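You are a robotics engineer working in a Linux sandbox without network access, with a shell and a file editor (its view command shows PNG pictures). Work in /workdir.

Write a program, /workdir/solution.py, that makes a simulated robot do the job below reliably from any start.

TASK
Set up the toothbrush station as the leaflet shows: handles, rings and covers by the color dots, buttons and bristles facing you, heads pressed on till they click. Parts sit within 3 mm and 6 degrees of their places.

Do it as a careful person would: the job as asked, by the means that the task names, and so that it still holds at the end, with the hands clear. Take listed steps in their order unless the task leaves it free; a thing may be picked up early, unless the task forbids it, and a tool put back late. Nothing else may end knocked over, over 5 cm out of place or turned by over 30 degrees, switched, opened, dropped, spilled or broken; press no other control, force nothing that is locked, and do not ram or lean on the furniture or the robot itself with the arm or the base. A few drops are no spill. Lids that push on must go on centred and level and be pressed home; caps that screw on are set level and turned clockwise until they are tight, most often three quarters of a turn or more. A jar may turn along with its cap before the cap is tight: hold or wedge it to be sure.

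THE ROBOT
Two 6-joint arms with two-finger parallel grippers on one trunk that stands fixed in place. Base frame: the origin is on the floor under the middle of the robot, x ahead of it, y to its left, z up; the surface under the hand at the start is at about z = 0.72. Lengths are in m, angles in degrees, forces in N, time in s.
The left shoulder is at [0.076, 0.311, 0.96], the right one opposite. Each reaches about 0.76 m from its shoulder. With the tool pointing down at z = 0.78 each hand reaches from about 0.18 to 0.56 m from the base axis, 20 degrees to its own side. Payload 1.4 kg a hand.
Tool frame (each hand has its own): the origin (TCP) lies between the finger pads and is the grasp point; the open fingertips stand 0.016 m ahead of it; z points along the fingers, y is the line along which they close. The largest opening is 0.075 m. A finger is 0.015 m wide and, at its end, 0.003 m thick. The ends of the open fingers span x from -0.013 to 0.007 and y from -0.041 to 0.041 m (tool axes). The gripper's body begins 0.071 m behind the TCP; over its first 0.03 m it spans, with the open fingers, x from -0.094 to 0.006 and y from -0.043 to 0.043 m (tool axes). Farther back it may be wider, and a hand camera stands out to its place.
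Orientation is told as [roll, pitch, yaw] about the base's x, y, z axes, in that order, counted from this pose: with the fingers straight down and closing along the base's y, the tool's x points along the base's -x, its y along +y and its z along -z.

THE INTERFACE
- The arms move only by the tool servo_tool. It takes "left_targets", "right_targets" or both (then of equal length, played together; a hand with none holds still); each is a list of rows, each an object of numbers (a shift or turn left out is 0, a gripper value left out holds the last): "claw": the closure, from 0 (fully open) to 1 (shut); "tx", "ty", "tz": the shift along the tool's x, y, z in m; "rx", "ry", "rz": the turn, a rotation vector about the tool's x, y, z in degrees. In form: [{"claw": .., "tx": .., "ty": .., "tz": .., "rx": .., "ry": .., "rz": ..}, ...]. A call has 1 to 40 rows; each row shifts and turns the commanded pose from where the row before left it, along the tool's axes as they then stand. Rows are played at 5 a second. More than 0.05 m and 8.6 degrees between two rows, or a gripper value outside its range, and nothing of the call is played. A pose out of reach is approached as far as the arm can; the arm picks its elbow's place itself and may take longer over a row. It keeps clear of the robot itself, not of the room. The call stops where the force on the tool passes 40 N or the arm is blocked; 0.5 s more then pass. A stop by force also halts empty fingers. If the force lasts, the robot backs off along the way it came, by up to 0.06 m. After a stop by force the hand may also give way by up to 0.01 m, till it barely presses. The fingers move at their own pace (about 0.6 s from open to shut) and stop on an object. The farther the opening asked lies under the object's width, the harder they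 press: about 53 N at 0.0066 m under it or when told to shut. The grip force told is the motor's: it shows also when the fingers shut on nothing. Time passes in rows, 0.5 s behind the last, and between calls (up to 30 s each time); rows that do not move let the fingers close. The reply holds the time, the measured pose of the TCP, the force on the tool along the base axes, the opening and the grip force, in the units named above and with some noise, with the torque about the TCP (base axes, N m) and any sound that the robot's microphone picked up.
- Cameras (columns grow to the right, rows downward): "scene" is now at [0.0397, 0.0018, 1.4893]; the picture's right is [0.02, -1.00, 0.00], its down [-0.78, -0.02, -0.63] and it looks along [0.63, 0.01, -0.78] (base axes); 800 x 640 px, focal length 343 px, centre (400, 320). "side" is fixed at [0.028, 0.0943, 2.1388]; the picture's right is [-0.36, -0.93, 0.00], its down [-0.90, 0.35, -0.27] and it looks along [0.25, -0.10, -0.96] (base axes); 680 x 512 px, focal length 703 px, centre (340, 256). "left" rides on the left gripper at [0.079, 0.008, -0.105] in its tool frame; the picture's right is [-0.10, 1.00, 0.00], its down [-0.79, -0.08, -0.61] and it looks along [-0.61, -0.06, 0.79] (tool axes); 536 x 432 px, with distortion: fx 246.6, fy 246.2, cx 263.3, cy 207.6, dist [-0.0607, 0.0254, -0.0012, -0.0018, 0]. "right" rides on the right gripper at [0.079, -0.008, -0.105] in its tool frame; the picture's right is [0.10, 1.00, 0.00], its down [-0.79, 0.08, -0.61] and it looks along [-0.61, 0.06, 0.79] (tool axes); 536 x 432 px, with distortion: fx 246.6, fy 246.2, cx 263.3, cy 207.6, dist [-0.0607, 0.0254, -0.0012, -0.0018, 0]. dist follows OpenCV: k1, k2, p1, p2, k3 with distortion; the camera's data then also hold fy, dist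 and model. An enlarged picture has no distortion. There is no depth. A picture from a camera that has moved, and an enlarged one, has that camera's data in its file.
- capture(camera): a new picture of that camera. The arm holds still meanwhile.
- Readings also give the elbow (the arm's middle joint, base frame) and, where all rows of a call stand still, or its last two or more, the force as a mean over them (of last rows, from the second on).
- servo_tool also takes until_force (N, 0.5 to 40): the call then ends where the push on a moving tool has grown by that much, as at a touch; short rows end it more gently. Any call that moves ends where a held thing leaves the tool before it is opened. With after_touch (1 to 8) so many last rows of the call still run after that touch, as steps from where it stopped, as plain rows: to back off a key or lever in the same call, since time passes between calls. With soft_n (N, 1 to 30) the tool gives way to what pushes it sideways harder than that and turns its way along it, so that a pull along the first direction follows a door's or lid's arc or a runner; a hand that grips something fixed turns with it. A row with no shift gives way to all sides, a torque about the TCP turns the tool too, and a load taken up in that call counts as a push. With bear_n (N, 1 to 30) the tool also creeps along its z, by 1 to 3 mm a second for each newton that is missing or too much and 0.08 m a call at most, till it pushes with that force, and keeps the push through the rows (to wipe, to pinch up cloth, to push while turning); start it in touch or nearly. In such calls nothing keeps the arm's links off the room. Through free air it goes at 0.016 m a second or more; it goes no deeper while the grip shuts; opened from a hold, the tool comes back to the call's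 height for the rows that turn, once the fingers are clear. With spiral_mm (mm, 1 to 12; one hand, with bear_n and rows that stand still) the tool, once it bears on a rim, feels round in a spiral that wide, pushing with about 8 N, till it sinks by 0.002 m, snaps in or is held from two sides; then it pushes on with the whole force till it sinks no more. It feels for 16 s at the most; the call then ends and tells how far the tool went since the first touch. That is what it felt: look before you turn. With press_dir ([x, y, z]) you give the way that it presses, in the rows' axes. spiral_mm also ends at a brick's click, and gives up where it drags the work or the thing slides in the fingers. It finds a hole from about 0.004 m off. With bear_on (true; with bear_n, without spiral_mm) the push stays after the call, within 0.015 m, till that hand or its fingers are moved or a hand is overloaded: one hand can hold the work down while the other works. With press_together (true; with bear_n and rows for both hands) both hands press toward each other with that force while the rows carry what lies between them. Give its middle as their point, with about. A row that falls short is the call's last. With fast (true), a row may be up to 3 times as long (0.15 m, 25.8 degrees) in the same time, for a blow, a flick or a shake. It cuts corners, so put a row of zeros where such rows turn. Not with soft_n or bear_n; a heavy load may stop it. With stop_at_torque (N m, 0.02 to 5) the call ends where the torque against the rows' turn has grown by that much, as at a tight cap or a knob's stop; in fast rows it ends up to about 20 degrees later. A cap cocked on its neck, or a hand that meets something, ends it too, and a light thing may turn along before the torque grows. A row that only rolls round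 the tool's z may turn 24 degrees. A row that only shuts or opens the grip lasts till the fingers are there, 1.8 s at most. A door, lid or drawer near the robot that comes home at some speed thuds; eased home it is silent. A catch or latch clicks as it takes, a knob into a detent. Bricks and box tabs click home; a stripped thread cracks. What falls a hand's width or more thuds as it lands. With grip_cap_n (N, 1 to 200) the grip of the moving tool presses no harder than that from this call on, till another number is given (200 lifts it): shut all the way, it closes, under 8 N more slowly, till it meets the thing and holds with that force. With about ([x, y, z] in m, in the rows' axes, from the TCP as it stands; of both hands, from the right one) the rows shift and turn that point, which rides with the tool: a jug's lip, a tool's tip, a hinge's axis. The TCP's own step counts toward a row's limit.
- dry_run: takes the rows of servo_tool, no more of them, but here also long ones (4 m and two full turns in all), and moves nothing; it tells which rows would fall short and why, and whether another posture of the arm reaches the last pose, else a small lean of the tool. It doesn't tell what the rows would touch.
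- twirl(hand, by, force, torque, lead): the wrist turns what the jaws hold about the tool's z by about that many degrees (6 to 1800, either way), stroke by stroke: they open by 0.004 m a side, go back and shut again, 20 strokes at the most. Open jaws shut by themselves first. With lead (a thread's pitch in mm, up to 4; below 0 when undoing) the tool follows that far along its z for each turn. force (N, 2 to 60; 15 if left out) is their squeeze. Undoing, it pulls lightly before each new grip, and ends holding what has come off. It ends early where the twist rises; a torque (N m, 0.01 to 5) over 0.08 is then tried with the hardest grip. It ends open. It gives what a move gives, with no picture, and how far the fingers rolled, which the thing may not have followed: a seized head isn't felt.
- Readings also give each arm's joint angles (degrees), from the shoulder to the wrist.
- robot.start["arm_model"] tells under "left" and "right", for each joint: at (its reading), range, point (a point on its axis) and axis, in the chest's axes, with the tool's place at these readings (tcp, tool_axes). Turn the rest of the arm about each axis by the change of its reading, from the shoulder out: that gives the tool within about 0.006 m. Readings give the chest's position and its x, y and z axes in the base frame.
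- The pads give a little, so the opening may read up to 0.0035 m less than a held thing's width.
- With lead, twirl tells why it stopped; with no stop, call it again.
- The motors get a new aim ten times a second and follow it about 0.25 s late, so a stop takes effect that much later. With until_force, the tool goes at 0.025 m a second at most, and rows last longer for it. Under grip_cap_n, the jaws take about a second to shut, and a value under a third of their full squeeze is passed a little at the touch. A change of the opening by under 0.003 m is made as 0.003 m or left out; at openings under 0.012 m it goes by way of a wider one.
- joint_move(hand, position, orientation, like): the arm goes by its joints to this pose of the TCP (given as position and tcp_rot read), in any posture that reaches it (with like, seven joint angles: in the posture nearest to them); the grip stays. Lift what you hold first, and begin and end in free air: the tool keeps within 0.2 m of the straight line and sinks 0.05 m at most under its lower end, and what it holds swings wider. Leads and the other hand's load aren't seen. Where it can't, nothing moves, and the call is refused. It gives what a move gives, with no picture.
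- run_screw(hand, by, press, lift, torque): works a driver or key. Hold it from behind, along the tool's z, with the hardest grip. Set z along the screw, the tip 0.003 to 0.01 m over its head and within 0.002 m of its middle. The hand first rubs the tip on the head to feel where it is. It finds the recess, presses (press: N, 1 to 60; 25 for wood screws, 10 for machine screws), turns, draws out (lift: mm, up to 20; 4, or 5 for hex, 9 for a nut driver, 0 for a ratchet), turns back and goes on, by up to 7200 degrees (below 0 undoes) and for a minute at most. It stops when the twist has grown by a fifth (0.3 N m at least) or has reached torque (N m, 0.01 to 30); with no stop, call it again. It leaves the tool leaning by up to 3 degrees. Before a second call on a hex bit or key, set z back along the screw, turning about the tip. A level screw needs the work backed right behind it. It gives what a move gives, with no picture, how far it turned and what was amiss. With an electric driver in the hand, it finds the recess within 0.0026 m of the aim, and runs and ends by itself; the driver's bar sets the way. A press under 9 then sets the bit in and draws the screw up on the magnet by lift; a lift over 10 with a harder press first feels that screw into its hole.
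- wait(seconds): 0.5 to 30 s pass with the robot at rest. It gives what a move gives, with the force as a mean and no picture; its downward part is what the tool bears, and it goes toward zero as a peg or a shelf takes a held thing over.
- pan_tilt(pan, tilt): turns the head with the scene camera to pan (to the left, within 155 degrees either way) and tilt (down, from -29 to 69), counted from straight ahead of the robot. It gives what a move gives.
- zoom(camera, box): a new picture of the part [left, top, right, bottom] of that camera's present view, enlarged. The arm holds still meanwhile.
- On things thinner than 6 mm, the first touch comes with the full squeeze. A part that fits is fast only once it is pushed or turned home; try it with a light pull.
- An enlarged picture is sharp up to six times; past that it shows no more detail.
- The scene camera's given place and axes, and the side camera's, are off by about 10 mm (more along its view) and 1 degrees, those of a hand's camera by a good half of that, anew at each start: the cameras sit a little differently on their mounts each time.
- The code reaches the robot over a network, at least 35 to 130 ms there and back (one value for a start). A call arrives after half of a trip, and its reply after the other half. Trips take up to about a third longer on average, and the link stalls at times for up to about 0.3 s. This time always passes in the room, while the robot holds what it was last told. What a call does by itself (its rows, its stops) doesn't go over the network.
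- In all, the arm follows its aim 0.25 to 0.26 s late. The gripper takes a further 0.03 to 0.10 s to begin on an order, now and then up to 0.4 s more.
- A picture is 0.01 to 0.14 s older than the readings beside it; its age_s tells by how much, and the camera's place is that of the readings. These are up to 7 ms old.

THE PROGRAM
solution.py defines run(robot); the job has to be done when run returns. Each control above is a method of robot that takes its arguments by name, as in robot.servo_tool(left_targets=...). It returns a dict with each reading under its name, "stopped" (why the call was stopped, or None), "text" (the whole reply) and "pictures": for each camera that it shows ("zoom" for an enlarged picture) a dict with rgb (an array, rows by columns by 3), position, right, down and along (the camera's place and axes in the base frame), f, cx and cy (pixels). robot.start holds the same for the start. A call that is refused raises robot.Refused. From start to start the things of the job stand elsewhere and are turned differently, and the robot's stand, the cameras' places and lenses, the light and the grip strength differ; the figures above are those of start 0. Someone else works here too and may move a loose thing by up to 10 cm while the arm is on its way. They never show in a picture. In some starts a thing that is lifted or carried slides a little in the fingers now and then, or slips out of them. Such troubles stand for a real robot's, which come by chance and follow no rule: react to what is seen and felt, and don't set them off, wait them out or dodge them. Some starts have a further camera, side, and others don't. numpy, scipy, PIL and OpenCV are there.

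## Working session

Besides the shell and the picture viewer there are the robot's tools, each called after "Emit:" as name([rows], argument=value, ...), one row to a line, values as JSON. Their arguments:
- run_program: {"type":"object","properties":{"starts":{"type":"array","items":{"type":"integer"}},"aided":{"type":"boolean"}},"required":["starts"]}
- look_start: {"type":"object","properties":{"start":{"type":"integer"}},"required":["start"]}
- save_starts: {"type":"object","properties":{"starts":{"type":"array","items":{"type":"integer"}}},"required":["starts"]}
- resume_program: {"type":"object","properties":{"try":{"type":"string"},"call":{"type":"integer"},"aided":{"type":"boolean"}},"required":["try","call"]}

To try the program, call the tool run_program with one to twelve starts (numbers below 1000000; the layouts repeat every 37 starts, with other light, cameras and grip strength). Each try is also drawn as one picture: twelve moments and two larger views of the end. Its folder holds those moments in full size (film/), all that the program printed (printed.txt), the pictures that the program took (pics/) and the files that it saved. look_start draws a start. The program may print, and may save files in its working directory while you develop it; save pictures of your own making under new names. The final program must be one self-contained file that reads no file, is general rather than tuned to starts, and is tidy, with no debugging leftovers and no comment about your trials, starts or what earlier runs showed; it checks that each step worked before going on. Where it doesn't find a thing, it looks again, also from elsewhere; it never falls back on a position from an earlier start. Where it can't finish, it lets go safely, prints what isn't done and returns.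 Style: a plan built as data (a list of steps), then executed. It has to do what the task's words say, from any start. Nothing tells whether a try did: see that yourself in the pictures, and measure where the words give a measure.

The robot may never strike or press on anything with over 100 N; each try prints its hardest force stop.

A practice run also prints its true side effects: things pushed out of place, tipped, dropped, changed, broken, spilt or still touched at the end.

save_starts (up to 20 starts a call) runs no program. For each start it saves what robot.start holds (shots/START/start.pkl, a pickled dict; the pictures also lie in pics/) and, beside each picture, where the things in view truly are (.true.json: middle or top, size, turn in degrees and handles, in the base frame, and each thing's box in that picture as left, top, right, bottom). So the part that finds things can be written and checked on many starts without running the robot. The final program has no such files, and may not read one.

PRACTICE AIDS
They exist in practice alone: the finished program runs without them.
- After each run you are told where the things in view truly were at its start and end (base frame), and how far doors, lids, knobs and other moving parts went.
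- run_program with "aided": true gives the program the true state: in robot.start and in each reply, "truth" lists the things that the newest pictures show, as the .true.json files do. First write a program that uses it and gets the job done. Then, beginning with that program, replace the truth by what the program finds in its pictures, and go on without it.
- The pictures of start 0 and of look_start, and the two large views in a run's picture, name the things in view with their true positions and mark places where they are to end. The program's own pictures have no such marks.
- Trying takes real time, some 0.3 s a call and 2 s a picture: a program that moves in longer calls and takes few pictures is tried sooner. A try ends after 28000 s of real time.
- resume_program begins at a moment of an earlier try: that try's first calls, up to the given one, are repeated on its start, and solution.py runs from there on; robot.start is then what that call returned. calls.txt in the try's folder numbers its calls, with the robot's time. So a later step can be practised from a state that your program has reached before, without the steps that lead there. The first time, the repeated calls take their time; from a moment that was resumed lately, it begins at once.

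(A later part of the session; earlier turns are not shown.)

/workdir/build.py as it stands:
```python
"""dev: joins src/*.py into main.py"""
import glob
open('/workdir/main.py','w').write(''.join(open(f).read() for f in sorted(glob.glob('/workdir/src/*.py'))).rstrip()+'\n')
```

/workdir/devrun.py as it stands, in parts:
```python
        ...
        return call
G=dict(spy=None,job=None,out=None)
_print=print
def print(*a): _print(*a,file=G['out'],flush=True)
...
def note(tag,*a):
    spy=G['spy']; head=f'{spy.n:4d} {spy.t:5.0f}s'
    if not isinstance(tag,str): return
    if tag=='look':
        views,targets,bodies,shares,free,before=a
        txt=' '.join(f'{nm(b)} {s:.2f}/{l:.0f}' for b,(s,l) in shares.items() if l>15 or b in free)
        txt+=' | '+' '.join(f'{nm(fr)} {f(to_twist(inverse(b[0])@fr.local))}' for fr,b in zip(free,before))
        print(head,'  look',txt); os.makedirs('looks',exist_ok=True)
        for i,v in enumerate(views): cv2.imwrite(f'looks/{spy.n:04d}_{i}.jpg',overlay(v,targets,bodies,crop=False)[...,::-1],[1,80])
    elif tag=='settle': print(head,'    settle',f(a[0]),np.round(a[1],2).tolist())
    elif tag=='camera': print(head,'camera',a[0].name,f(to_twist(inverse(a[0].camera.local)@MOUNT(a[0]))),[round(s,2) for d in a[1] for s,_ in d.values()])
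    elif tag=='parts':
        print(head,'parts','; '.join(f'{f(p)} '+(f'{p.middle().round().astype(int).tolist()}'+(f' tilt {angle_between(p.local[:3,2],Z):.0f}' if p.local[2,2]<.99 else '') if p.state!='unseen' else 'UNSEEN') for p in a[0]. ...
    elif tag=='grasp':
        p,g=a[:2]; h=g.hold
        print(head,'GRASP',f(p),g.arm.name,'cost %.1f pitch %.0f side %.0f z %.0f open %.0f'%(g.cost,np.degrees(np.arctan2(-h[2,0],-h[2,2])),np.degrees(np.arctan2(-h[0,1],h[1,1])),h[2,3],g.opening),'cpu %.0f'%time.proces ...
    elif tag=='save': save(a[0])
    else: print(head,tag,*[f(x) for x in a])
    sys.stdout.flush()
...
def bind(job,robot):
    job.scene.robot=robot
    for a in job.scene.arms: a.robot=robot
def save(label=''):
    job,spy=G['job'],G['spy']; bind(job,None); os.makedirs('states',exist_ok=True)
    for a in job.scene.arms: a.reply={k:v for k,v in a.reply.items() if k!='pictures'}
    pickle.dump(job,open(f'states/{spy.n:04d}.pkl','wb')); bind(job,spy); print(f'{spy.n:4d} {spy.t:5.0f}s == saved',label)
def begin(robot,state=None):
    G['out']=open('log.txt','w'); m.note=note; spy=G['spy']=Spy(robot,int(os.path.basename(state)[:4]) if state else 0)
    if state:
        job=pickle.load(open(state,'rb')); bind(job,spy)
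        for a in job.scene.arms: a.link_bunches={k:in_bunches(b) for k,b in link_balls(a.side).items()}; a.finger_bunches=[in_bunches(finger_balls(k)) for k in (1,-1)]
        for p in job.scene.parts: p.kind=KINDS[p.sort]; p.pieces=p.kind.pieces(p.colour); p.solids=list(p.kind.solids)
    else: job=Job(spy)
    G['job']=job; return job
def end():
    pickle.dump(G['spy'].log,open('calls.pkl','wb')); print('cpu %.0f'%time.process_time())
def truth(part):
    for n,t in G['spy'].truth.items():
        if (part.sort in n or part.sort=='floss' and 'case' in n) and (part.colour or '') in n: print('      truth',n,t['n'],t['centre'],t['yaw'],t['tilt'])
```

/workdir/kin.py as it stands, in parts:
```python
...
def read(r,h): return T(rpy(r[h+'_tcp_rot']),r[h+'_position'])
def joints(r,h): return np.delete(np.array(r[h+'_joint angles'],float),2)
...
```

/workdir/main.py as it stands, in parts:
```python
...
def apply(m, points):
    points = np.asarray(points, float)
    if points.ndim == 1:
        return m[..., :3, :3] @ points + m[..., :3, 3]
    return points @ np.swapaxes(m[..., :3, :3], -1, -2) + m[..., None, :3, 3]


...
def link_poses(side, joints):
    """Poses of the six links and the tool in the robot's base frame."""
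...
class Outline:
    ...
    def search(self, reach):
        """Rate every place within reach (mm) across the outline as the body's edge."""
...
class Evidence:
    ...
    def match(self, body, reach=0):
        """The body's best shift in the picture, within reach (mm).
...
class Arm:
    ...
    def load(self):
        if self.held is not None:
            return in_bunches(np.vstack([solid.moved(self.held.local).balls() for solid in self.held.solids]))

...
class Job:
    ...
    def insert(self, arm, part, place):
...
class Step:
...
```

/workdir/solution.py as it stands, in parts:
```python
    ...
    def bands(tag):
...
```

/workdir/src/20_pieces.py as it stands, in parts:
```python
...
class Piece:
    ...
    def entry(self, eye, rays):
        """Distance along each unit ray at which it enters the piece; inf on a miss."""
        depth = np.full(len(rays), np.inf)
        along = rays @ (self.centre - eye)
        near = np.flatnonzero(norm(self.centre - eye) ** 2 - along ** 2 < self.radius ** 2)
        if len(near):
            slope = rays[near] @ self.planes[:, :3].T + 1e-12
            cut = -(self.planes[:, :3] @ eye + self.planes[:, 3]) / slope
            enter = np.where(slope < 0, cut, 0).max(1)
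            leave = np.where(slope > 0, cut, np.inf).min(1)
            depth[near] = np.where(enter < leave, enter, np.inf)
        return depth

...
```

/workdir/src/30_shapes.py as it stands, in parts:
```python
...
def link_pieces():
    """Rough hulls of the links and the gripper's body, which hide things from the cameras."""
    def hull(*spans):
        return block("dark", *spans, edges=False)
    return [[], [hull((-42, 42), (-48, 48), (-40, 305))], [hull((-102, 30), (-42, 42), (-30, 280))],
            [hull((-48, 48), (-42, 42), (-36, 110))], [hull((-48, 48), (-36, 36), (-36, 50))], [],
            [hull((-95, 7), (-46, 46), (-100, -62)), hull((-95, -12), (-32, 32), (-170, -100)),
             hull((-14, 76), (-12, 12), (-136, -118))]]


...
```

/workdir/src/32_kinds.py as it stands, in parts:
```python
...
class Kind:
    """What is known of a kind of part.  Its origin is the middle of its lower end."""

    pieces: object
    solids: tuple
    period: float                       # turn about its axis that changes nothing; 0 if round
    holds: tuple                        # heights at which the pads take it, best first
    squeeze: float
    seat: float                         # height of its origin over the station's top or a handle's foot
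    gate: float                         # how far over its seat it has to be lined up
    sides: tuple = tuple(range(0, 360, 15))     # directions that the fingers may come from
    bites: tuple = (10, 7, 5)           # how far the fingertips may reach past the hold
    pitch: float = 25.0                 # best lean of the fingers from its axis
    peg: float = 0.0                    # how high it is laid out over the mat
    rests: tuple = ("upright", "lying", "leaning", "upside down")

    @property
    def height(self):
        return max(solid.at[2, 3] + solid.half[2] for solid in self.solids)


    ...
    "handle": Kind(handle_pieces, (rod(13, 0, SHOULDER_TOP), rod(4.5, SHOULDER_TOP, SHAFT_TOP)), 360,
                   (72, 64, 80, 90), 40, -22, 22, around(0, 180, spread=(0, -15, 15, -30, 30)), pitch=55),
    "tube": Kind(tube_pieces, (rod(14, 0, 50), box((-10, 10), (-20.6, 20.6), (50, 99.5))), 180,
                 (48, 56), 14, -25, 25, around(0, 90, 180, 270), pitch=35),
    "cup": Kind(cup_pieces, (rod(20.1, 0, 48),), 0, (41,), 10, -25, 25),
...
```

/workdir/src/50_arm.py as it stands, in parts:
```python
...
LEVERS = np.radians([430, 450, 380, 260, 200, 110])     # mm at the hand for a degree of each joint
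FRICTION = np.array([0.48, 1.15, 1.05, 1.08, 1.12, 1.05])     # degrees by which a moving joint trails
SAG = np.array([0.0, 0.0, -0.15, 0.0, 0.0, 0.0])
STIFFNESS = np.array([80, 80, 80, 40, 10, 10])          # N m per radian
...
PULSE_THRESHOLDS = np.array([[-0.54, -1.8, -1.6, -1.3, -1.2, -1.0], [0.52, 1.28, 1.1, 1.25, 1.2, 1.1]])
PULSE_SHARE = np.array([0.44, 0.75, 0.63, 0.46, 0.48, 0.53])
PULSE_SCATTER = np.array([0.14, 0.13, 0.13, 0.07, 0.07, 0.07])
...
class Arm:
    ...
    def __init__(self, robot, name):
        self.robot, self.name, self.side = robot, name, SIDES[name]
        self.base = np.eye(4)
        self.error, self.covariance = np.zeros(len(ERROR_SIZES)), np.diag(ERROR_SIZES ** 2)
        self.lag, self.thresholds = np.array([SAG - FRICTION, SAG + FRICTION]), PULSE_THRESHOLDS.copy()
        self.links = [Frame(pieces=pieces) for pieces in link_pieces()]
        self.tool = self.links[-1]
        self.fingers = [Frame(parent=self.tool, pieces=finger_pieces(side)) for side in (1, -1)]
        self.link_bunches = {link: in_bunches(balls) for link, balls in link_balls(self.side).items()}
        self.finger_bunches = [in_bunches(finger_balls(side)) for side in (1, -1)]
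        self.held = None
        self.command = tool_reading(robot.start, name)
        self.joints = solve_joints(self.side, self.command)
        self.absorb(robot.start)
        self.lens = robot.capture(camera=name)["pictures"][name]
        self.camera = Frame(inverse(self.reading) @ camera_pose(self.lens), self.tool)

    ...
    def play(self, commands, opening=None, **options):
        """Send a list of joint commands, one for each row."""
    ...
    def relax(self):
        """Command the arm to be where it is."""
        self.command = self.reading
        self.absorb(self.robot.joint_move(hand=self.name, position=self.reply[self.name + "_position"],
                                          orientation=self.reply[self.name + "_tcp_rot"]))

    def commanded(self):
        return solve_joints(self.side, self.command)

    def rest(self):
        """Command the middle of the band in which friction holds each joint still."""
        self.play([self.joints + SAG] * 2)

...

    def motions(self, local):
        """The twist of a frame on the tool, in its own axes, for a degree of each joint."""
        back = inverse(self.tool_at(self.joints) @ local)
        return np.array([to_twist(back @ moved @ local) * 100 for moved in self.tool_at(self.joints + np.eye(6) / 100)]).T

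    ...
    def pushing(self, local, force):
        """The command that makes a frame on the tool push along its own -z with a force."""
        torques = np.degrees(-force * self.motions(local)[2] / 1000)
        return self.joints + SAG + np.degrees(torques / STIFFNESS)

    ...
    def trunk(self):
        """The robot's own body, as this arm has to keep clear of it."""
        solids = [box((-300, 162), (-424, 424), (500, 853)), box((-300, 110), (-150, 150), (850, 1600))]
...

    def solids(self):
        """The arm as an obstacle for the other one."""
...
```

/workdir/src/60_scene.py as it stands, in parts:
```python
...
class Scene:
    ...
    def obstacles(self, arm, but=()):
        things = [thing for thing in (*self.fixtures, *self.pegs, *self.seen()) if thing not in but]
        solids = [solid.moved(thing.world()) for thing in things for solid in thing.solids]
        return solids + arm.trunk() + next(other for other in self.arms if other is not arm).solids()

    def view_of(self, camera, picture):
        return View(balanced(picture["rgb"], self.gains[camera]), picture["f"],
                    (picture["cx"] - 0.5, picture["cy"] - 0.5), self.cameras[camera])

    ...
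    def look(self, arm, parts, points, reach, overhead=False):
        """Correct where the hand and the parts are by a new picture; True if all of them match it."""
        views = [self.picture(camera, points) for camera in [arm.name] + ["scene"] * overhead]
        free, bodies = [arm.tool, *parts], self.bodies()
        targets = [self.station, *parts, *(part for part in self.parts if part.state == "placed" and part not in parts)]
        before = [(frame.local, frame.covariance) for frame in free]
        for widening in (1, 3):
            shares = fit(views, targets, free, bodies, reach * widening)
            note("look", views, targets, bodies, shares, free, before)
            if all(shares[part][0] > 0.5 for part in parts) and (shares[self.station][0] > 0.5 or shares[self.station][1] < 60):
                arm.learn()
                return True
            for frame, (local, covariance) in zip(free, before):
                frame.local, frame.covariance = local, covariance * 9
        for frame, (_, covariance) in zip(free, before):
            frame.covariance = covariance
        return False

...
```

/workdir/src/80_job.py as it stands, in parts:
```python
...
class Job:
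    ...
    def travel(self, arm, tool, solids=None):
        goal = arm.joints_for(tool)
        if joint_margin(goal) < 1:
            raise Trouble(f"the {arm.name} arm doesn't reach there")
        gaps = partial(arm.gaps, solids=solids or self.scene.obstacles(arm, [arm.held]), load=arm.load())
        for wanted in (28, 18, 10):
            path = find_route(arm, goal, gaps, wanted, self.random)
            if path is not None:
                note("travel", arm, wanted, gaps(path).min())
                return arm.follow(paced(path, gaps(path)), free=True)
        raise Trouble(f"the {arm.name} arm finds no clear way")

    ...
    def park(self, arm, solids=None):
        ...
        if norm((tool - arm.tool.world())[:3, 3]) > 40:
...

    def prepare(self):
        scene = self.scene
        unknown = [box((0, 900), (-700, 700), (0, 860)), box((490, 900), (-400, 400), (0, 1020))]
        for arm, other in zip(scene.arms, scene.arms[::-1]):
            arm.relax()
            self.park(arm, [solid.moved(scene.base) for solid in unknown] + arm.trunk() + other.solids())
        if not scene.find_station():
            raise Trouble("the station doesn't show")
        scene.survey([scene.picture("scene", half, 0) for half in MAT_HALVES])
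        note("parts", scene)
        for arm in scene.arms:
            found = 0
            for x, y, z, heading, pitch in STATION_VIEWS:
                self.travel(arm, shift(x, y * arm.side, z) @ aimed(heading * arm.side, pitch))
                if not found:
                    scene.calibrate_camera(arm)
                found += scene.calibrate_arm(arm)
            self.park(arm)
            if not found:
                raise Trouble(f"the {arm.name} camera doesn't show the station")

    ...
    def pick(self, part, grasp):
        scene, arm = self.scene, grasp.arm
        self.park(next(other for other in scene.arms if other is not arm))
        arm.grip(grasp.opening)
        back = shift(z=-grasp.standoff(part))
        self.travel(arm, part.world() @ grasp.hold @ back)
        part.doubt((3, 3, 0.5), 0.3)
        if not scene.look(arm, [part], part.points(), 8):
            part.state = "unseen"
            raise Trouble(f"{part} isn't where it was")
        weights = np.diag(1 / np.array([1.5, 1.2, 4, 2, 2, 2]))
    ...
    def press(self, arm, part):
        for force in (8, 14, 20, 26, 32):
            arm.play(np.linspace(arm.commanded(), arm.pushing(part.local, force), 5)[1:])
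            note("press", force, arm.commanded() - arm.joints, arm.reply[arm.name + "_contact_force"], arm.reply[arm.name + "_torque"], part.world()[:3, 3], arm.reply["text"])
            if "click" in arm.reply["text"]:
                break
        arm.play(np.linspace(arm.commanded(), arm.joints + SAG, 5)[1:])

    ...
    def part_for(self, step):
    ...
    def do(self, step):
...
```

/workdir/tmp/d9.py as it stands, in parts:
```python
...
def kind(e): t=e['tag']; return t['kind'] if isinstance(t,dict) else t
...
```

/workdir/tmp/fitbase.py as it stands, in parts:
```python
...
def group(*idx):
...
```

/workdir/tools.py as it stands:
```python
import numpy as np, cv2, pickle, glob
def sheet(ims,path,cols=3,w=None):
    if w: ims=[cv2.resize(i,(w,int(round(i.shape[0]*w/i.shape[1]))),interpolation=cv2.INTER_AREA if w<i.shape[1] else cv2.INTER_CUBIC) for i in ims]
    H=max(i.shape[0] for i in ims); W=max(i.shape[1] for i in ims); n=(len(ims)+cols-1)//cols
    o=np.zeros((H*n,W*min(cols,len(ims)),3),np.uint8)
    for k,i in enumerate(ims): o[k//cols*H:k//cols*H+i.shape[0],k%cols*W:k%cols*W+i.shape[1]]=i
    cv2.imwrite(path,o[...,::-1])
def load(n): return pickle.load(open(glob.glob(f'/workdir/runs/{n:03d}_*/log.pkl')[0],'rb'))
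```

```bash
cd /workdir && cat runs/013_start0/log.txt | grep -v -e travel -e settle
```

```text
0 1 [6.0 16.6 83.7 82.7 92.0 4.8] [ 0.5  1.  -1.3  0.8  0.8  0.8]
0 -1 [0.8 12.7 87.6 78.5 87.7 0.3] [-0.4 -1.1  0.8 -0.9 -0.9 -0.8]
0 1 [6.1 16.4 83.8 82.6 92.0 5.1] [ 0.3  1.2 -1.4  0.9  0.8  0.4]
the left arm doesn't reach there
0 1 [31.9 22.3 79.7 46.1 97.2 9.1] [ 0.5  1.5 -1.6  1.4  1.   0.8]
0 -1 [26.9 19.3 83.1 42.7 93.2 4.8] [-0.5 -1.5  1.  -1.2 -0.9 -0.9]
0 1 [32.1 22.8 79.2 46.7 97.3 9.2] [ 0.3  1.1 -1.1  0.8  0.9  0.7]
0 1 [17.8 -8.8 113.9 44.2 100.3 14.1] [ 0.7  0.7 -1.4  1.1  1.4  0.9]
0 -1 [13.1 -13.2 117.5 40.6 96.7 10.0] [-0.6 -1.   1.1 -1.3 -1.  -0.9]
0 1 [18.0 -9.0 113.9 44.4 100.6 14.3] [ 0.5  0.9 -1.3  0.9  1.1  0.8]
0 1 [53.0 14.4 111.0 -2.4 137.7 24.6] [ 0.5  1.2 -1.5  1.5  1.2  0.5]
0 -1 [47.9 11.1 114.2 -5.5 133.6 20.0] [-0.4 -1.6  1.2 -1.4 -0.7 -0.9]
0 1 [53.1 14.4 111.1 -2.3 137.9 24.5] [ 0.4  1.2 -1.6  1.4  1.   0.7]
0 1 [6.5  1.0 128.9 -16.7 95.7  2.6] [ 0.5  1.  -1.6  1.6  0.9  0.9]
0 -1 [1.6 -3.0 132.4 -19.8 91.9 -1.8] [-0.6 -1.   0.9 -1.3 -1.3 -0.7]
0 1 [6.8  1.1 128.5 -16.1 96.1  2.9] [ 0.2  0.9 -1.2  1.   0.5  0.7]
0 1 [20.6  6.4 145.8 -58.5 80.1  1.2] [ 0.4  0.9 -1.2  1.2  0.9  0.9]
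0 -1 [15.5  2.3 149.8 -62.0 75.7 -3.2] [-0.5 -1.   0.7 -1.3 -0.8 -0.7]
0 1 [20.7  6.6 145.8 -58.8 80.4  1.1] [ 0.3  0.7 -1.3  1.6  0.6  0.9]
0 1 [25.3 -7.1 135.5 -15.5 94.8 -67.3] [ 0.5  0.8 -1.5  1.4  0.9  0.8]
0 -1 [20.4 -11.3 139.0 -18.7 90.8 -71.8] [-0.5 -0.9  1.  -1.4 -1.2 -0.7]
0 1 [25.6 -7.0 135.3 -15.2 94.9 -67.2] [ 0.3  0.8 -1.2  1.1  0.8  0.7]
0 1 [8.7 -4.8 133.5 -14.3 78.9 66.4] [ 0.5  0.8 -1.3  1.1  0.8  0.6]
0 -1 [3.7 -9.0 136.9 -17.4 74.6 61.6] [-0.4 -1.   1.3 -1.8 -0.9 -0.6]
0 1 [8.8 -5.0 133.8 -14.6 78.9 66.3] [ 0.5  1.  -1.6  1.4  0.8  0.7]
the left arm doesn't reach there
  81   155s   look green handle 0.95/431 | tool [-2.9 0.2 1.1 -0.4 -0.4 -0.2] green handle [-0.2 1.3 -1.5 0.0 -0.0 -0.5]
  85   161s   look green handle 0.85/416 | tool [-0.0 -0.1 -0.3 -0.2 -0.0 0.1] green handle [0.1 0.1 -0.1 -0.1 0.0 -0.1]
  92   169s gripped green handle 23.1 37.0
  94   171s   look green handle 0.85/333 | tool [0.0 0.0 0.0 0.0 0.0 0.0] green handle [-1.8 -0.4 -0.1 -0.7 0.7 0.3]
  94   171s == saved picked
1 1 [6.3 17.3 83.5 83.5 91.7 4.8] [ 0.3  0.6 -0.9  0.8  0.9  0.6]
1 -1 [1.4 13.4 87.6 79.1 87.9 0.4] [-0.8 -1.4  1.  -0.8 -1.3 -1. ]
1 1 [6.4 16.9 84.0 83.1 91.8 5.1] [ 0.2  1.  -1.4  1.2  0.8  0.3]
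the left arm doesn't reach there
1 1 [32.0 23.5 79.4 47.4 96.9 8.9] [ 0.4  1.  -1.4  0.6  1.   0.8]
1 -1 [27.0 20.6 82.8 43.8 92.9 4.4] [-0.6 -2.2  1.2 -1.8 -1.  -0.8]
1 1 [32.1 23.7 79.2 47.4 96.9 9.1] [ 0.4  0.7 -1.2  0.6  1.   0.6]
1 1 [18.3 -8.6 114.3 45.0 100.6 14.4] [ 0.3  0.7 -1.6  0.7  1.1  0.5]
1 -1 [13.5 -12.7 117.9 41.3 96.8 10.0] [-0.9 -1.2  0.8 -1.6 -1.1 -1. ]
1 1 [18.3 -8.4 114.3 45.1 100.7 14.2] [ 0.3  0.4 -1.6  0.7  1.   0.7]
1 1 [53.1 15.3 110.9 -0.5 137.0 24.0] [ 0.3  0.6 -1.4  0.6  1.3  0.5]
1 -1 [47.9 11.7 114.5 -3.9 133.0 19.3] [-0.5 -1.9  1.  -2.  -0.7 -0.8]
1 1 [52.9 15.0 111.1 -0.6 136.6 23.6] [ 0.5  0.8 -1.6  0.8  1.7  0.9]
1 1 [6.6  1.6 128.7 -13.9 95.8  2.5] [ 0.4  0.6 -1.5  0.2  0.6  0.6]
1 -1 [1.4 -2.3 132.5 -17.6 91.3 -2.1] [-0.5 -1.6  0.7 -2.  -0.8 -0.8]
1 1 [6.8  1.6 128.7 -13.7 95.9  2.4] [ 0.1  0.5 -1.5  0.1  0.5  0.6]
1 1 [20.6  7.0 146.1 -56.1 79.7  1.1] [ 0.5  0.6 -1.4  0.1  1.2  0.7]
1 -1 [15.5  3.0 149.9 -59.5 75.6 -3.5] [-0.4 -1.5  0.8 -2.5 -0.7 -0.7]
1 1 [20.9  7.1 146.2 -56.5 80.5  1.0] [ 0.2  0.5 -1.6  0.5  0.5  0.8]
1 1 [25.1 -6.7 135.9 -13.2 94.0 -67.2] [ 0.7  0.5 -1.7  0.5  1.4  0.6]
1 -1 [20.4 -10.8 139.4 -16.2 90.3 -71.6] [-0.6 -1.4  0.8 -2.5 -0.9 -1. ]
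1 1 [25.3 -6.7 136.0 -13.3 94.3 -67.0] [ 0.5  0.5 -1.8  0.6  1.1  0.4]
1 1 [8.7 -4.4 133.6 -12.6 79.3 65.7] [ 0.5  0.5 -1.6  0.2  0.5  0.8]
1 -1 [3.9 -8.6 137.2 -16.0 75.5 61.1] [-0.7 -1.4  0.8 -2.4 -1.6 -0.6]
1 1 [8.9 -4.5 133.6 -12.5 79.3 65.6] [ 0.3  0.6 -1.6  0.2  0.5  0.9]
the left arm doesn't reach there
 134   262s == saved done
cpu 2
```

```bash
cd /workdir && cat > tmp/b13.py <<'E'
import sys; sys.path.insert(0,'/workdir')
from dv import *
D=pickle.load(open('/workdir/runs/013_start0/bands.pkl','rb'))
def lever(q,p): 
    z=lambda q: apply(link_poses(1,q)[-1],np.array(p,float))[2]
    return np.array([(z(q+e*.01)-z(q))/np.radians(.01)/1000 for e in np.eye(6)])
for j in range(6):
    A=[];y=[]
    for tag,d,c,q,F,T in D:
        l=lever(q,(-30,0,-100))[j]; h=lever(q,(0,0,0))[j]*tag
        A.append([d[j],d[j]*abs(l),l,h] if 0<j<5 else [d[j],tag]); y.append((c-q)[j])
    A=np.array(A);y=np.array(y); x=np.linalg.lstsq(A,y,rcond=None)[0]; print(j+1,x,'sd %.2f'%np.std(A@x-y), 'lever range',A[:,-2].min().round(2),A[:,-2].max().round(2))
E
python tmp/b13.py; cat rec.py | head -60; sed -n 1,40p tmp/n10.py
```

```text
1 [ 0.47 -0.12] sd 0.13 lever range -1 1
2 [-0.14  3.62  0.31  1.02] sd 0.14 lever range -0.42 -0.26
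3 [0.78 1.31 0.6  0.34] sd 0.16 lever range -0.36 -0.23
4 [0.82 4.32 0.38 4.62] sd 0.18 lever range -0.14 0.02
5 [0.88 6.19 5.55 6.62] sd 0.20 lever range -0.01 0.03
6 [ 0.75 -0.09] sd 0.15 lever range -1 1
"""dev: records calls"""
import pickle,numpy as np
class Recorder:
    def __init__(s,robot,keep_pictures=True):
        s.robot=robot; s.start=robot.start; s.Refused=robot.Refused; s.log=[]; s.keep=keep_pictures; s.tag=None; s.n=0
    def __getattr__(s,name):
        if name.startswith('__'): raise AttributeError(name)
        f=getattr(s.robot,name)
        def call(**kw):
            s.n+=1
            r=f(**kw); q=dict(r)
            if not s.keep and 'pictures' in q: q['pictures']={c:{k:v for k,v in p.items() if k!='rgb'} for c,p in q['pictures'].items()}
            s.log.append(dict(n=s.n,name=name,args=kw,reply=q,tag=s.tag)); return r
        return call
    def save(s,path='log.pkl'): pickle.dump(s.log,open(path,'wb'))
import sys; sys.path.insert(0,'/workdir')
from dv import *
L=sum([pickle.load(open(f'/workdir/runs/010_start{s}/log.pkl','rb')) for s in (0,3)],[])
W=300;H=260
im=np.full((H*3,W*6,3),255,np.uint8)
for r,hold in enumerate((1,2,4)):
  for j in range(6):
    x0,y0=j*W,r*H
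    px=lambda a,d:(int(x0+W/2+a*50/FRICTION[j]),int(y0+H/2-d*55/FRICTION[j]))
    for g in(-2,-1,0,1,2): cv2.line(im,px(g*FRICTION[j],-2.2*FRICTION[j]),px(g*FRICTION[j],2.2*FRICTION[j]),(220,220,220)); cv2.line(im,px(-2.7*FRICTION[j],g*FRICTION[j]),px(2.7*FRICTION[j],g*FRICTION[j]),(220,220,220))
    for i,e in enumerate(L):
        if e['hold']==hold and e['rows']==hold+2:
            col=[(255,0,0),(0,160,0),(0,0,255),(200,0,200)][2*(i>=len(L)//2)+(e['hand']=='left')]
            cv2.circle(im,px(e['amp'][j],(e['q1']-e['q0'])[j]),2,col,-1)
    cv2.putText(im,f'J{j+1} hold{hold}',(x0+5,y0+15),0,.5,(0,0,0))
cv2.imwrite('/workdir/tmp/a.png',im[...,::-1])
print(len(L),np.mean([e['rows']==e['hold']+2 for e in L]))
```

```bash
cd /workdir && python - <<'E'
p='src/50_arm.py'; s=open(p).read()
a=s.index('FRICTION = np.array'); b=s.index('PULSE_SHARE')
s=s[:a]+'''STIFFNESS = np.radians([80, 80, 80, 10, 10, 10]) * 1000     # N mm per degree

# Friction holds a joint still while its command lies within a band, in degrees.  The band widens
# and sags with the lever of the hand's weight about the joint.
HAND_WEIGHT_AT = np.array([-30, 0, -100])
FRICTION = np.array([0.47, 0.0, 0.78, 0.82, 0.88, 0.76])
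FRICTION_PER_LEVER = np.array([0, 3.25, 1.3, 4.3, 4.3, 4.3]) / 1000
SAG_PER_LEVER = np.array([0, 0.5, 0.6, 0.4, 0.4, 0.4]) / 1000

# A one-row pulse of its command moves a joint by a share of what lies somewhat beyond that band.
PULSE_EXTRA = np.array([0.06, 0.12, 0.15, 0.24, 0.3, 0.29])
'''+s[b:]
s=s.replace("        self.lag, self.thresholds = np.array([SAG - FRICTION, SAG + FRICTION]), PULSE_THRESHOLDS.copy()\n",
"        self.lag, self.pulse_lag = np.zeros((2, 6)), np.array([-PULSE_EXTRA, PULSE_EXTRA])\n")
a=s.index('    def rest(self):'); b=s.index('    def motions(self')
s=s[:a]+'''    def levers(self, joints, point):
        """How far a point of the tool rises for a radian of each joint."""
        tools = link_poses(self.side, joints[..., None, :] + np.eye(7, 6) / 100)[-1]
        heights = apply(tools, point)[..., 2]
        return np.degrees(heights[..., :6] - heights[..., 6:]) * 100

    def band(self, joints):
        """The least and the greatest lead of their commands at which the joints stand still."""
        levers = self.levers(joints, HAND_WEIGHT_AT)
        middle, half = SAG_PER_LEVER * levers, FRICTION + FRICTION_PER_LEVER * abs(levers)
        if self.held is not None:
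            centre = apply(self.held.local, Z * self.held.kind.height / 2)
            middle += self.held.kind.weight * self.levers(joints, centre) / STIFFNESS
        return np.array([middle - half + self.lag[0], middle + half + self.lag[1]])

    def neutral(self, joints):
        return joints + self.band(joints).mean(0)

    def rest(self):
        self.play([self.neutral(self.joints)] * 2)

    def grip(self, opening, **options):
        self.play([self.commanded()], opening, **options)

    def follow(self, path, free=False):
        """Go through postures, one a row, leading each joint by as much as it trails.

        How much that is, is learned from the moves that end in free air.
        """
        steps = np.diff(np.vstack([self.joints, path]), axis=0)
        forward, band = (1 + np.tanh(steps / 0.04)) / 2, self.band(path)
        leading = path + band[0] * (1 - forward) + band[1] * forward
        commands = np.vstack([leading, leading[-1], self.neutral(path[-1])])
        self.play(np.where(steps.any(0), commands, self.commanded()))
        note("data", "follow", self, steps[-4:], leading[-1], path[-1], free)
        sure = free & (abs(steps[-4:].sum(0)) > 1.2)
        for way, moved in enumerate((steps[-1] < -0.1, steps[-1] > 0.1)):
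            self.lag[way] += 0.15 * (sure & moved) * np.clip(path[-1] - self.joints, -0.4, 0.4)

    def nudge(self, change):
        """Move some joints by up to a degree, by a pulse of their command."""
        before, chosen, ways = self.joints, change != 0, ((change > 0).astype(int), np.arange(6))
        pulse = before + (self.band(before) + self.pulse_lag)[ways] + change / PULSE_SHARE
        after = self.neutral(before + change)
        self.play(np.where(chosen, [pulse, after, after], self.commanded()))
        note("data", "nudge", self, before, pulse, change)
        self.pulse_lag[ways] += chosen * np.clip(0.35 * (before + change - self.joints) / PULSE_SHARE, -0.25, 0.25)
        self.pulse_lag = np.clip(self.pulse_lag, -1.5, 1.5)

'''+s[b:]
s=s.replace('''        torques = np.degrees(-force * self.motions(local)[2] / 1000)
        return self.joints + SAG + np.degrees(torques / STIFFNESS)''','''        return self.neutral(self.joints) - force * np.degrees(self.motions(local)[2]) / STIFFNESS''')
open(p,'w').write(s)

p='src/80_job.py'; s=open(p).read()
s=s.replace("arm.joints + SAG, 5)","arm.neutral(arm.joints), 5)")
s=s.replace('''solids=solids or self.scene.obstacles(arm, [arm.held]), load=arm.load())''','''solids=solids + self.scene.other(arm).solids(), load=arm.load())''')
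s=s.replace('''        gaps = partial(arm.gaps''','''        solids = solids or self.scene.obstacles(arm, [arm.held])
        gaps = partial(arm.gaps''')
s=s.replace('''        for arm, other in zip(scene.arms, scene.arms[::-1]):
            arm.relax()
            self.park(arm, [solid.moved(scene.base) for solid in unknown] + arm.trunk() + other.solids())''','''        for arm in scene.arms:
            arm.relax()
            self.park(arm, [solid.moved(scene.base) for solid in unknown] + arm.trunk())''')
s=s.replace("self.park(next(other for other in scene.arms if other is not arm))","self.park(scene.other(arm))")
open(p,'w').write(s)

p='src/60_scene.py'; s=open(p).read()
s=s.replace('''        return solids + arm.trunk() + next(other for other in self.arms if other is not arm).solids()
''','''        return solids + arm.trunk()

    def other(self, arm):
        return next(other for other in self.arms if other is not arm)
''')
open(p,'w').write(s)

p='src/32_kinds.py'; s=open(p).read()
s=s.replace('''    peg: float = 0.0 ''','''    weight: float = 0.1
    peg: float = 0.0 ''').replace("30, 30)), pitch=55)","30, 30)), pitch=55, weight=0.8)").replace("270), pitch=35)","270), pitch=35, weight=0.3)").replace("-25, 25","-22, 22")
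open(p,'w').write(s)

p='devrun.py'; s=open(p).read()
s=s.replace("    elif tag=='save'","    elif tag=='data': G['data'].append((spy.n,a[0],a[1].name,a[1].held and a[1].held.sort,a[1].held and a[1].held.local,a[1].joints.copy(),*a[2:]))\n    elif tag=='save'").replace("out=None)","out=None,data=[])")
s=s.replace("def end():\n","def end():\n    pickle.dump(G['data'],open('data.pkl','wb'))\n")
s=s.replace("        for p in job.scene.parts: p.kind=","        for a in job.scene.arms:\n            if not hasattr(a,'pulse_lag'): a.lag,a.pulse_lag=np.zeros((2,6)),np.array([-PULSE_EXTRA,PULSE_EXTRA])\n        for p in job.scene.parts: p.kind=")
open(p,'w').write(s)
E
grep -n "SAG\b" src/*.py; python build.py && cat > solution.py <<'E'
import sys; sys.path.insert(0,'/workdir')
from devrun import *
def run(robot):
    job=begin(robot,'/workdir/runs/011_start0/states/0037.pkl'); S=job.scene
    try:
        for st in (Step('handle','green'),Step('ring','green'),Step('head','green'),Step('cover','green')):
            job.do(st); truth(job.part_for(st)); save(str(st))
    except Exception: print(traceback.format_exc())
    finally: end()
E
```

```text
(no output)
```

Emit:
resume_program(try="011_start0", call=37, aided=true)

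```text
start 0: the program ran to its end; ended at 175 s after 95 calls; force stops 0; side effects: tb handle green is still touched; tb ring green is still touched; picture: runs/014_start0/film.png
truly, at the start (base frame, m): blue toothbrush handle middle [0.4, -0.294, 0.745], turned -90.0 degrees; blue name ring middle [0.579, 0.16, 0.743], turned -90.0 degrees; blue bristle cover middle [0.572, -0.335, 0.747], turned 139.0 degrees; green toothbrush handle middle [0.401, 0.321, 0.745], turned -90.0 degrees; green name ring middle [0.579, -0.252, 0.743], turned -90.0 degrees; green bristle cover middle [0.532, 0.291, 0.747], turned 0.0 degrees; pink toothbrush handle middle [0.401, 0.256, 0.745], turned -90.0 degrees; pink name ring middle [0.579, -0.2, 0.743], turned -90.0 degrees; pink bristle cover middle [0.572, 0.325, 0.747], turned -90.0 degrees; yellow toothbrush handle middle [0.4, -0.36, 0.745], turned -90.0 degrees; yellow name ring middle [0.579, 0.212, 0.743], turned -90.0 degrees; yellow bristle cover middle [0.517, -0.315, 0.747], turned -90.0 degrees; small toothpaste tube middle [0.346, 0.191, 0.781], turned -169.0 degrees; purple floss case middle [0.531, -0.022, 0.757], turned -96.0 degrees; red sand timer middle [0.383, -0.213, 0.767], turned -122.0 degrees; teal rinse cup middle [0.578, -0.133, 0.756], turned -176.0 degrees
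truly, at the end (base frame, m): blue toothbrush handle middle [0.4, -0.294, 0.745], turned -90.0 degrees; blue name ring middle [0.579, 0.16, 0.743], turned -90.0 degrees; blue bristle cover middle [0.572, -0.335, 0.747], turned 139.0 degrees; green toothbrush handle middle [0.437, 0.011, 0.814], turned -90.0 degrees; green name ring middle [0.437, 0.01, 0.87], turned -50.0 degrees; green bristle cover middle [0.532, 0.291, 0.747], turned 0.0 degrees; pink toothbrush handle middle [0.4, 0.256, 0.745], turned -90.0 degrees; pink name ring middle [0.579, -0.2, 0.743], turned -90.0 degrees; pink bristle cover middle [0.572, 0.325, 0.747], turned -90.0 degrees; yellow name ring middle [0.579, 0.212, 0.743], turned -90.0 degrees; small toothpaste tube middle [0.346, 0.191, 0.781], turned -169.0 degrees; purple floss case middle [0.531, -0.022, 0.757], turned -96.0 degrees; red sand timer middle [0.383, -0.213, 0.767], turned -122.0 degrees; teal rinse cup middle [0.578, -0.133, 0.756], turned -176.0 degrees; white brush head middle [0.51, 0.16, 0.765], turned -90.0 degrees; white brush head middle [0.51, 0.212, 0.765], turned -90.0 degrees
```

```bash
cd /workdir && cat > lg.py <<'E'
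"""dev: compact log: python lg.py RUN [from [to]]"""
import sys,glob,re
f=glob.glob(f'/workdir/runs/{sys.argv[1]}*/log.txt')[0]; lo=int(sys.argv[2]) if len(sys.argv)>2 else 0; hi=int(sys.argv[3]) if len(sys.argv)>3 else 1e9
run=[];n=0
def flush():
    global run
    if run: print('       settle x%d'%(len(run)),re.search(r'\[.*?\]',run[0]).group(),'->',re.search(r'\[.*?\]',run[-1]).group())
    run=[]
for l in open(f):
    l=l.rstrip(); k=re.match(r'\s*(\d+)\s+\d+s ',l)
    if k: n=int(k.group(1))
    if not lo<=n<=hi: continue
    if ' settle ' in l: run.append(l); continue
    flush()
    if k or not re.match(r'(left|right|chest|head pan)[_ ,]',l): print(re.sub(r' +',' ',l)[:230])
flush()
E
python lg.py 014
```

```text
 37 0s GRASP green handle left cost 6.6 pitch 70 side -0 z 73 open 43 cpu 1
 38 56s travel left 28 33.8
 40 60s look green handle 0.98/432 | tool [-2.8 0.5 1.0 -0.5 -0.4 -0.2] green handle [-0.3 1.2 -1.6 0.0 -0.0 -0.5]
       settle x2 [-3.5 -0.1 -0.4 -0.5 -0.6 -0.2] -> [0.2 -0.2 -0.2 -0.5 0.0 -0.0]
 44 66s look green handle 0.85/417 | tool [-0.0 0.0 -0.1 -0.3 -0.0 -0.0] green handle [0.0 0.2 0.0 -0.1 0.0 -0.2]
       settle x6 [1.0 -0.2 -2.3 -0.5 -0.1 -0.1] -> [0.0 0.0 0.4 -0.5 -0.4 0.0]
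 51 75s gripped green handle 23.1 37.6
 53 77s look green handle 0.89/335 | tool [0.0 0.0 0.0 0.0 0.0 0.0] green handle [-0.6 -0.7 -0.5 -0.8 -0.0 1.0]
 53 77s travel left 28 16.0
 56 85s look st 0.94/873 green handle 0.87/360 | tool [1.6 1.4 0.1 0.5 0.4 0.9] green handle [0.1 0.1 0.0 0.1 -0.0 0.1]
       settle x9 [-3.1 3.2 -0.4 0.7 0.5 -0.6] -> [-0.0 -0.3 0.7 -0.2 -0.2 -0.2]
 67 96s look st 0.92/625 green handle 0.92/195 | tool [0.1 0.9 0.2 -0.2 -0.0 0.0] green handle [-0.4 0.1 0.0 0.0 0.3 0.0]
       settle x7 [-0.6 2.7 0.6 -0.1 0.1 -0.0] -> [0.3 -0.2 -0.1 -0.4 0.1 0.0]
 75 104s look st 0.92/642 green handle 0.93/197 | tool [0.3 -0.0 -0.2 0.0 0.0 -0.0] green handle [-0.1 0.1 0.0 0.1 0.0 0.0]
       settle x5 [-0.7 -0.1 -0.2 -0.4 0.1 0.0] -> [-0.4 0.3 0.3 -0.3 0.0 0.0]
 81 108s look st 0.92/633 green handle 0.91/199 | tool [-0.0 -0.1 0.0 0.0 0.0 -0.0] green handle [-0.0 0.0 -0.0 0.0 0.0 -0.0]
       settle x1 [-0.4 -0.1 0.2 -0.3 0.0 -0.0] -> [-0.4 -0.1 0.2 -0.3 0.0 -0.0]
 81 108s lined up green handle [0.8 -1.2 3.3 -0.3 0.0 -0.0]
 82 110s lowered green handle [-0.7 0.7 -2.2 0.2 0.5 -0.1]
 84 110s look st 0.90/696 green handle 0.96/170 | tool [0.2 -0.2 0.0 0.1 -0.0 0.0] green handle [-0.1 0.0 -0.0 0.1 0.0 -0.0]
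 84 110s seen green handle [-0.8 0.6 -2.5 0.3 0.5 -0.2]
 85 114s seated green handle [0.4 -0.2 0.8 0.2 0.4 -0.0] [-1.0, 0.5, -0.7]
 91 120s look st 0.95/1253 green handle 0.86/497 | tool [0.0 0.5 0.3 -0.0 -0.1 0.1] green handle [0.5 -0.2 -0.8 -0.2 -0.6 0.3]
 91 120s placed green handle [0.9 -0.4 0.0 -0.0 -0.2 0.2]
 truth green toothbrush handle 91 [0.437, 0.011, 0.813] -90.0 0
 91 120s == saved Step(sort='handle', colour='green')
 91 120s GRASP green ring right cost 2.6 pitch 20 side -0 z 14 open 37 cpu 3
 91 120s travel left 18 23.1
 93 130s travel right 28 23.8
 95 134s look green ring 0.94/79 | tool [0.6 0.2 -0.6 -0.1 0.1 0.0] green ring [1.5 -0.1 -0.2 -0.1 0.1 0.0]
       settle x2 [-0.8 0.3 -0.8 -0.2 -0.1 -0.0] -> [-0.6 -0.1 -0.7 -0.2 -0.1 -0.0]
 99 140s look green ring 0.72/46 | tool [0.1 0.3 0.1 -0.0 0.0 -0.0] green ring [-0.0 -0.3 0.0 0.0 -0.0 0.0]
       settle x5 [-3.6 2.1 -3.3 -0.2 -0.4 -0.1] -> [0.0 -0.1 1.0 0.0 -0.3 0.1]
 105 147s gripped green ring 18.9 12.8
 107 149s look green ring 0.72/67 | tool [0.0 0.0 0.0 0.0 0.0 0.0] green ring [0.3 0.1 0.5 -0.4 -0.3 0.0]
 107 149s travel right 28 11.5
 110 153s look st 0.99/1176 green ring 0.76/92 green handle 0.63/425 | tool [1.0 -2.1 1.4 0.1 0.3 0.0] green ring [-1.9 -0.0 1.3 -0.1 1.1 -0.1] green handle [0.2 -0.0 0.0 0.0 0.0 0.1]
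       settle x11 [-3.2 -2.3 -0.3 0.0 0.9 -0.0] -> [-0.1 0.0 0.7 0.2 0.0 0.0]
 123 168s look st 0.95/1010 green ring 0.69/68 green handle 0.51/305 | tool [0.3 -0.7 -0.2 0.1 0.1 -0.0] green ring [0.1 -0.0 0.0 -0.0 0.1 0.0] green handle [0.0 0.0 -0.0 -0.0 0.0 0.0]
       settle x5 [-1.0 -2.1 0.8 0.1 0.3 0.0] -> [-0.3 -0.1 0.6 0.4 0.2 0.0]
 129 173s look st 0.95/1008 green ring 0.74/68 green handle 0.51/305 | tool [0.1 -0.0 -0.0 -0.0 0.0 -0.0] green ring [0.0 -0.0 -0.0 -0.1 0.1 -0.0] green handle [0.0 0.0 -0.0 0.0 -0.0 -0.0]
       settle x1 [-0.5 -0.1 0.6 0.3 0.4 0.0] -> [-0.5 -0.1 0.6 0.3 0.4 0.0]
 129 173s lined up green ring [0.5 -0.0 3.7 0.3 0.3 -0.2]
 130 175s lowered green ring [-0.4 0.5 -1.5 0.2 1.0 -0.1]
 132 175s look st 0.96/951 green ring 0.69/48 green handle 0.45/271 | tool [-0.1 -0.4 0.1 0.0 0.0 0.0] green ring [-0.0 -0.0 -0.1 0.0 -0.2 -0.0] green handle [-0.0 0.0 0.0 -0.1 0.0 0.0]
 132 175s look st 0.96/954 green ring 0.15/55 green handle 0.50/273 | tool [0.2 -0.6 -0.7 0.0 0.1 0.0] green ring [0.7 -0.1 0.8 -0.1 -0.3 0.0] green handle [-0.4 -0.0 -0.1 -0.2 0.3 0.3]
Traceback (most recent call last):
 File "solution.py", line 7, in run
 job.do(st); truth(job.part_for(st)); save(str(st))
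 ~~~~~~^^^^
 File "/workdir/main.py", line 1764, in do
 self.insert(next(arm for arm in self.scene.arms if arm.held is part), part, place)
 ~~~~~~~~~~~^^^^^^^^^^^^^^^^^^^^^^^^^^^^^^^^^^^^^^^^^^^^^^^^^^^^^^^^^^^^^^^^^^^^^^^
 File "/workdir/main.py", line 1693, in insert
 self.watch(arm, part, place, apply(over(kind.gate), corners((-22, 22), (-22, 22), (-10, 40))), slip=0.8)
 ~~~~~~~~~~^^^^^^^^^^^^^^^^^^^^^^^^^^^^^^^^^^^^^^^^^^^^^^^^^^^^^^^^^^^^^^^^^^^^^^^^^^^^^^^^^^^^^^^^^^^^^^
 File "/workdir/main.py", line 1654, in watch
 raise Trouble(f"{part} doesn't show in the hand over its place")
main.Trouble: the green ring doesn't show in the hand over its place

cpu 6
```

```bash
cd /workdir && cat > lk.py <<'E'
"""dev: sheet of looks: python lk.py RUN cols size name..."""
import sys,glob,cv2,numpy as np
from tools import sheet
d=glob.glob(f'/workdir/runs/{sys.argv[1]}*')[0]; cols,size=int(sys.argv[2]),int(sys.argv[3]); ims=[]
for n in sys.argv[4:]:
    a,_,b=n.partition('_')
    for f in sorted(glob.glob(f'{d}/looks/{int(a):04d}_{b or "*"}.jpg')):
        i=cv2.imread(f)[...,::-1].copy(); i=cv2.resize(i,None,fx=size/i.shape[1],fy=size/i.shape[1],interpolation=cv2.INTER_AREA); cv2.putText(i,f[-10:-4],(4,14),0,.5,(255,255,0),1); ims.append(i)
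sheet(ims,'/workdir/tmp/a.png',cols)
E
python lk.py 014 2 800 110 129
```

```text
(no output)
```

View /workdir/tmp/a.png

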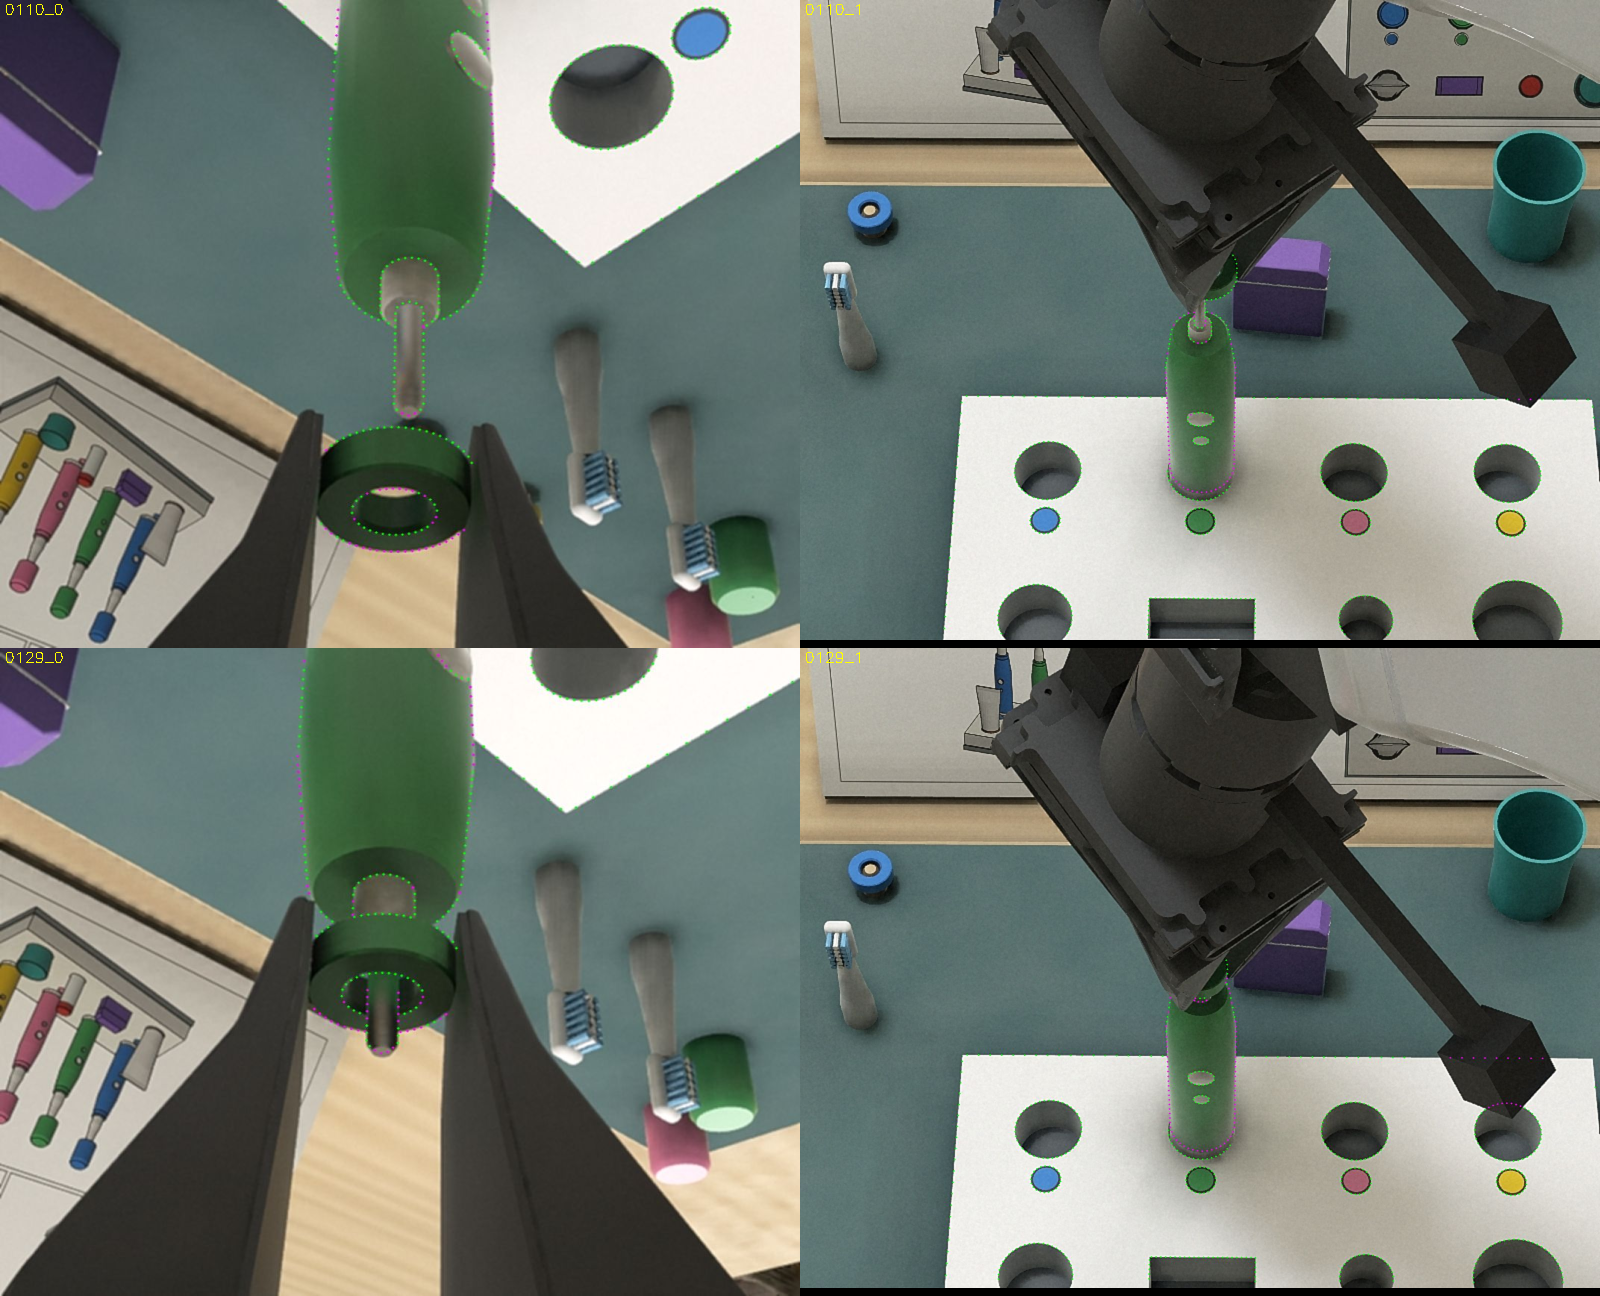

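```bash
cd /workdir && python - <<'E'
p='src/60_scene.py'; s=open(p).read()
s=s.replace("if all(shares[part][0] > 0.5 for part in parts) and","if all(shares[part][0] > 0.3 for part in parts) and")
open(p,'w').write(s)
p='src/20_pieces.py'; s=open(p).read()
s=s.replace("np.where(enter < leave, enter, np.inf)","np.where((0 < enter) & (enter < leave), enter, np.inf)")
open(p,'w').write(s)
p='src/30_shapes.py'; s=open(p).read()
s=s.replace("hull((-14, 76), (-12, 12), (-136, -118))]]","hull((-14, 72), (-12, 12), (-130, -116)), hull((72, 106), (-22, 22), (-135, -108))]]")
open(p,'w').write(s)
E
python build.py && cat > solution.py <<'E'
import sys; sys.path.insert(0,'/workdir')
from devrun import *
def run(robot):
    job=begin(robot,'/workdir/runs/014_start0/states/0091.pkl'); S=job.scene
    try:
        for st in (Step('ring','green'),Step('head','green'),Step('cover','green'),Step('floss'),Step('cup'),Step('timer'),Step('tube')):
            job.do(st); truth(job.part_for(st)); save(str(st))
    except Exception: print(traceback.format_exc())
    finally: end()
E
```

```text
(no output)
```

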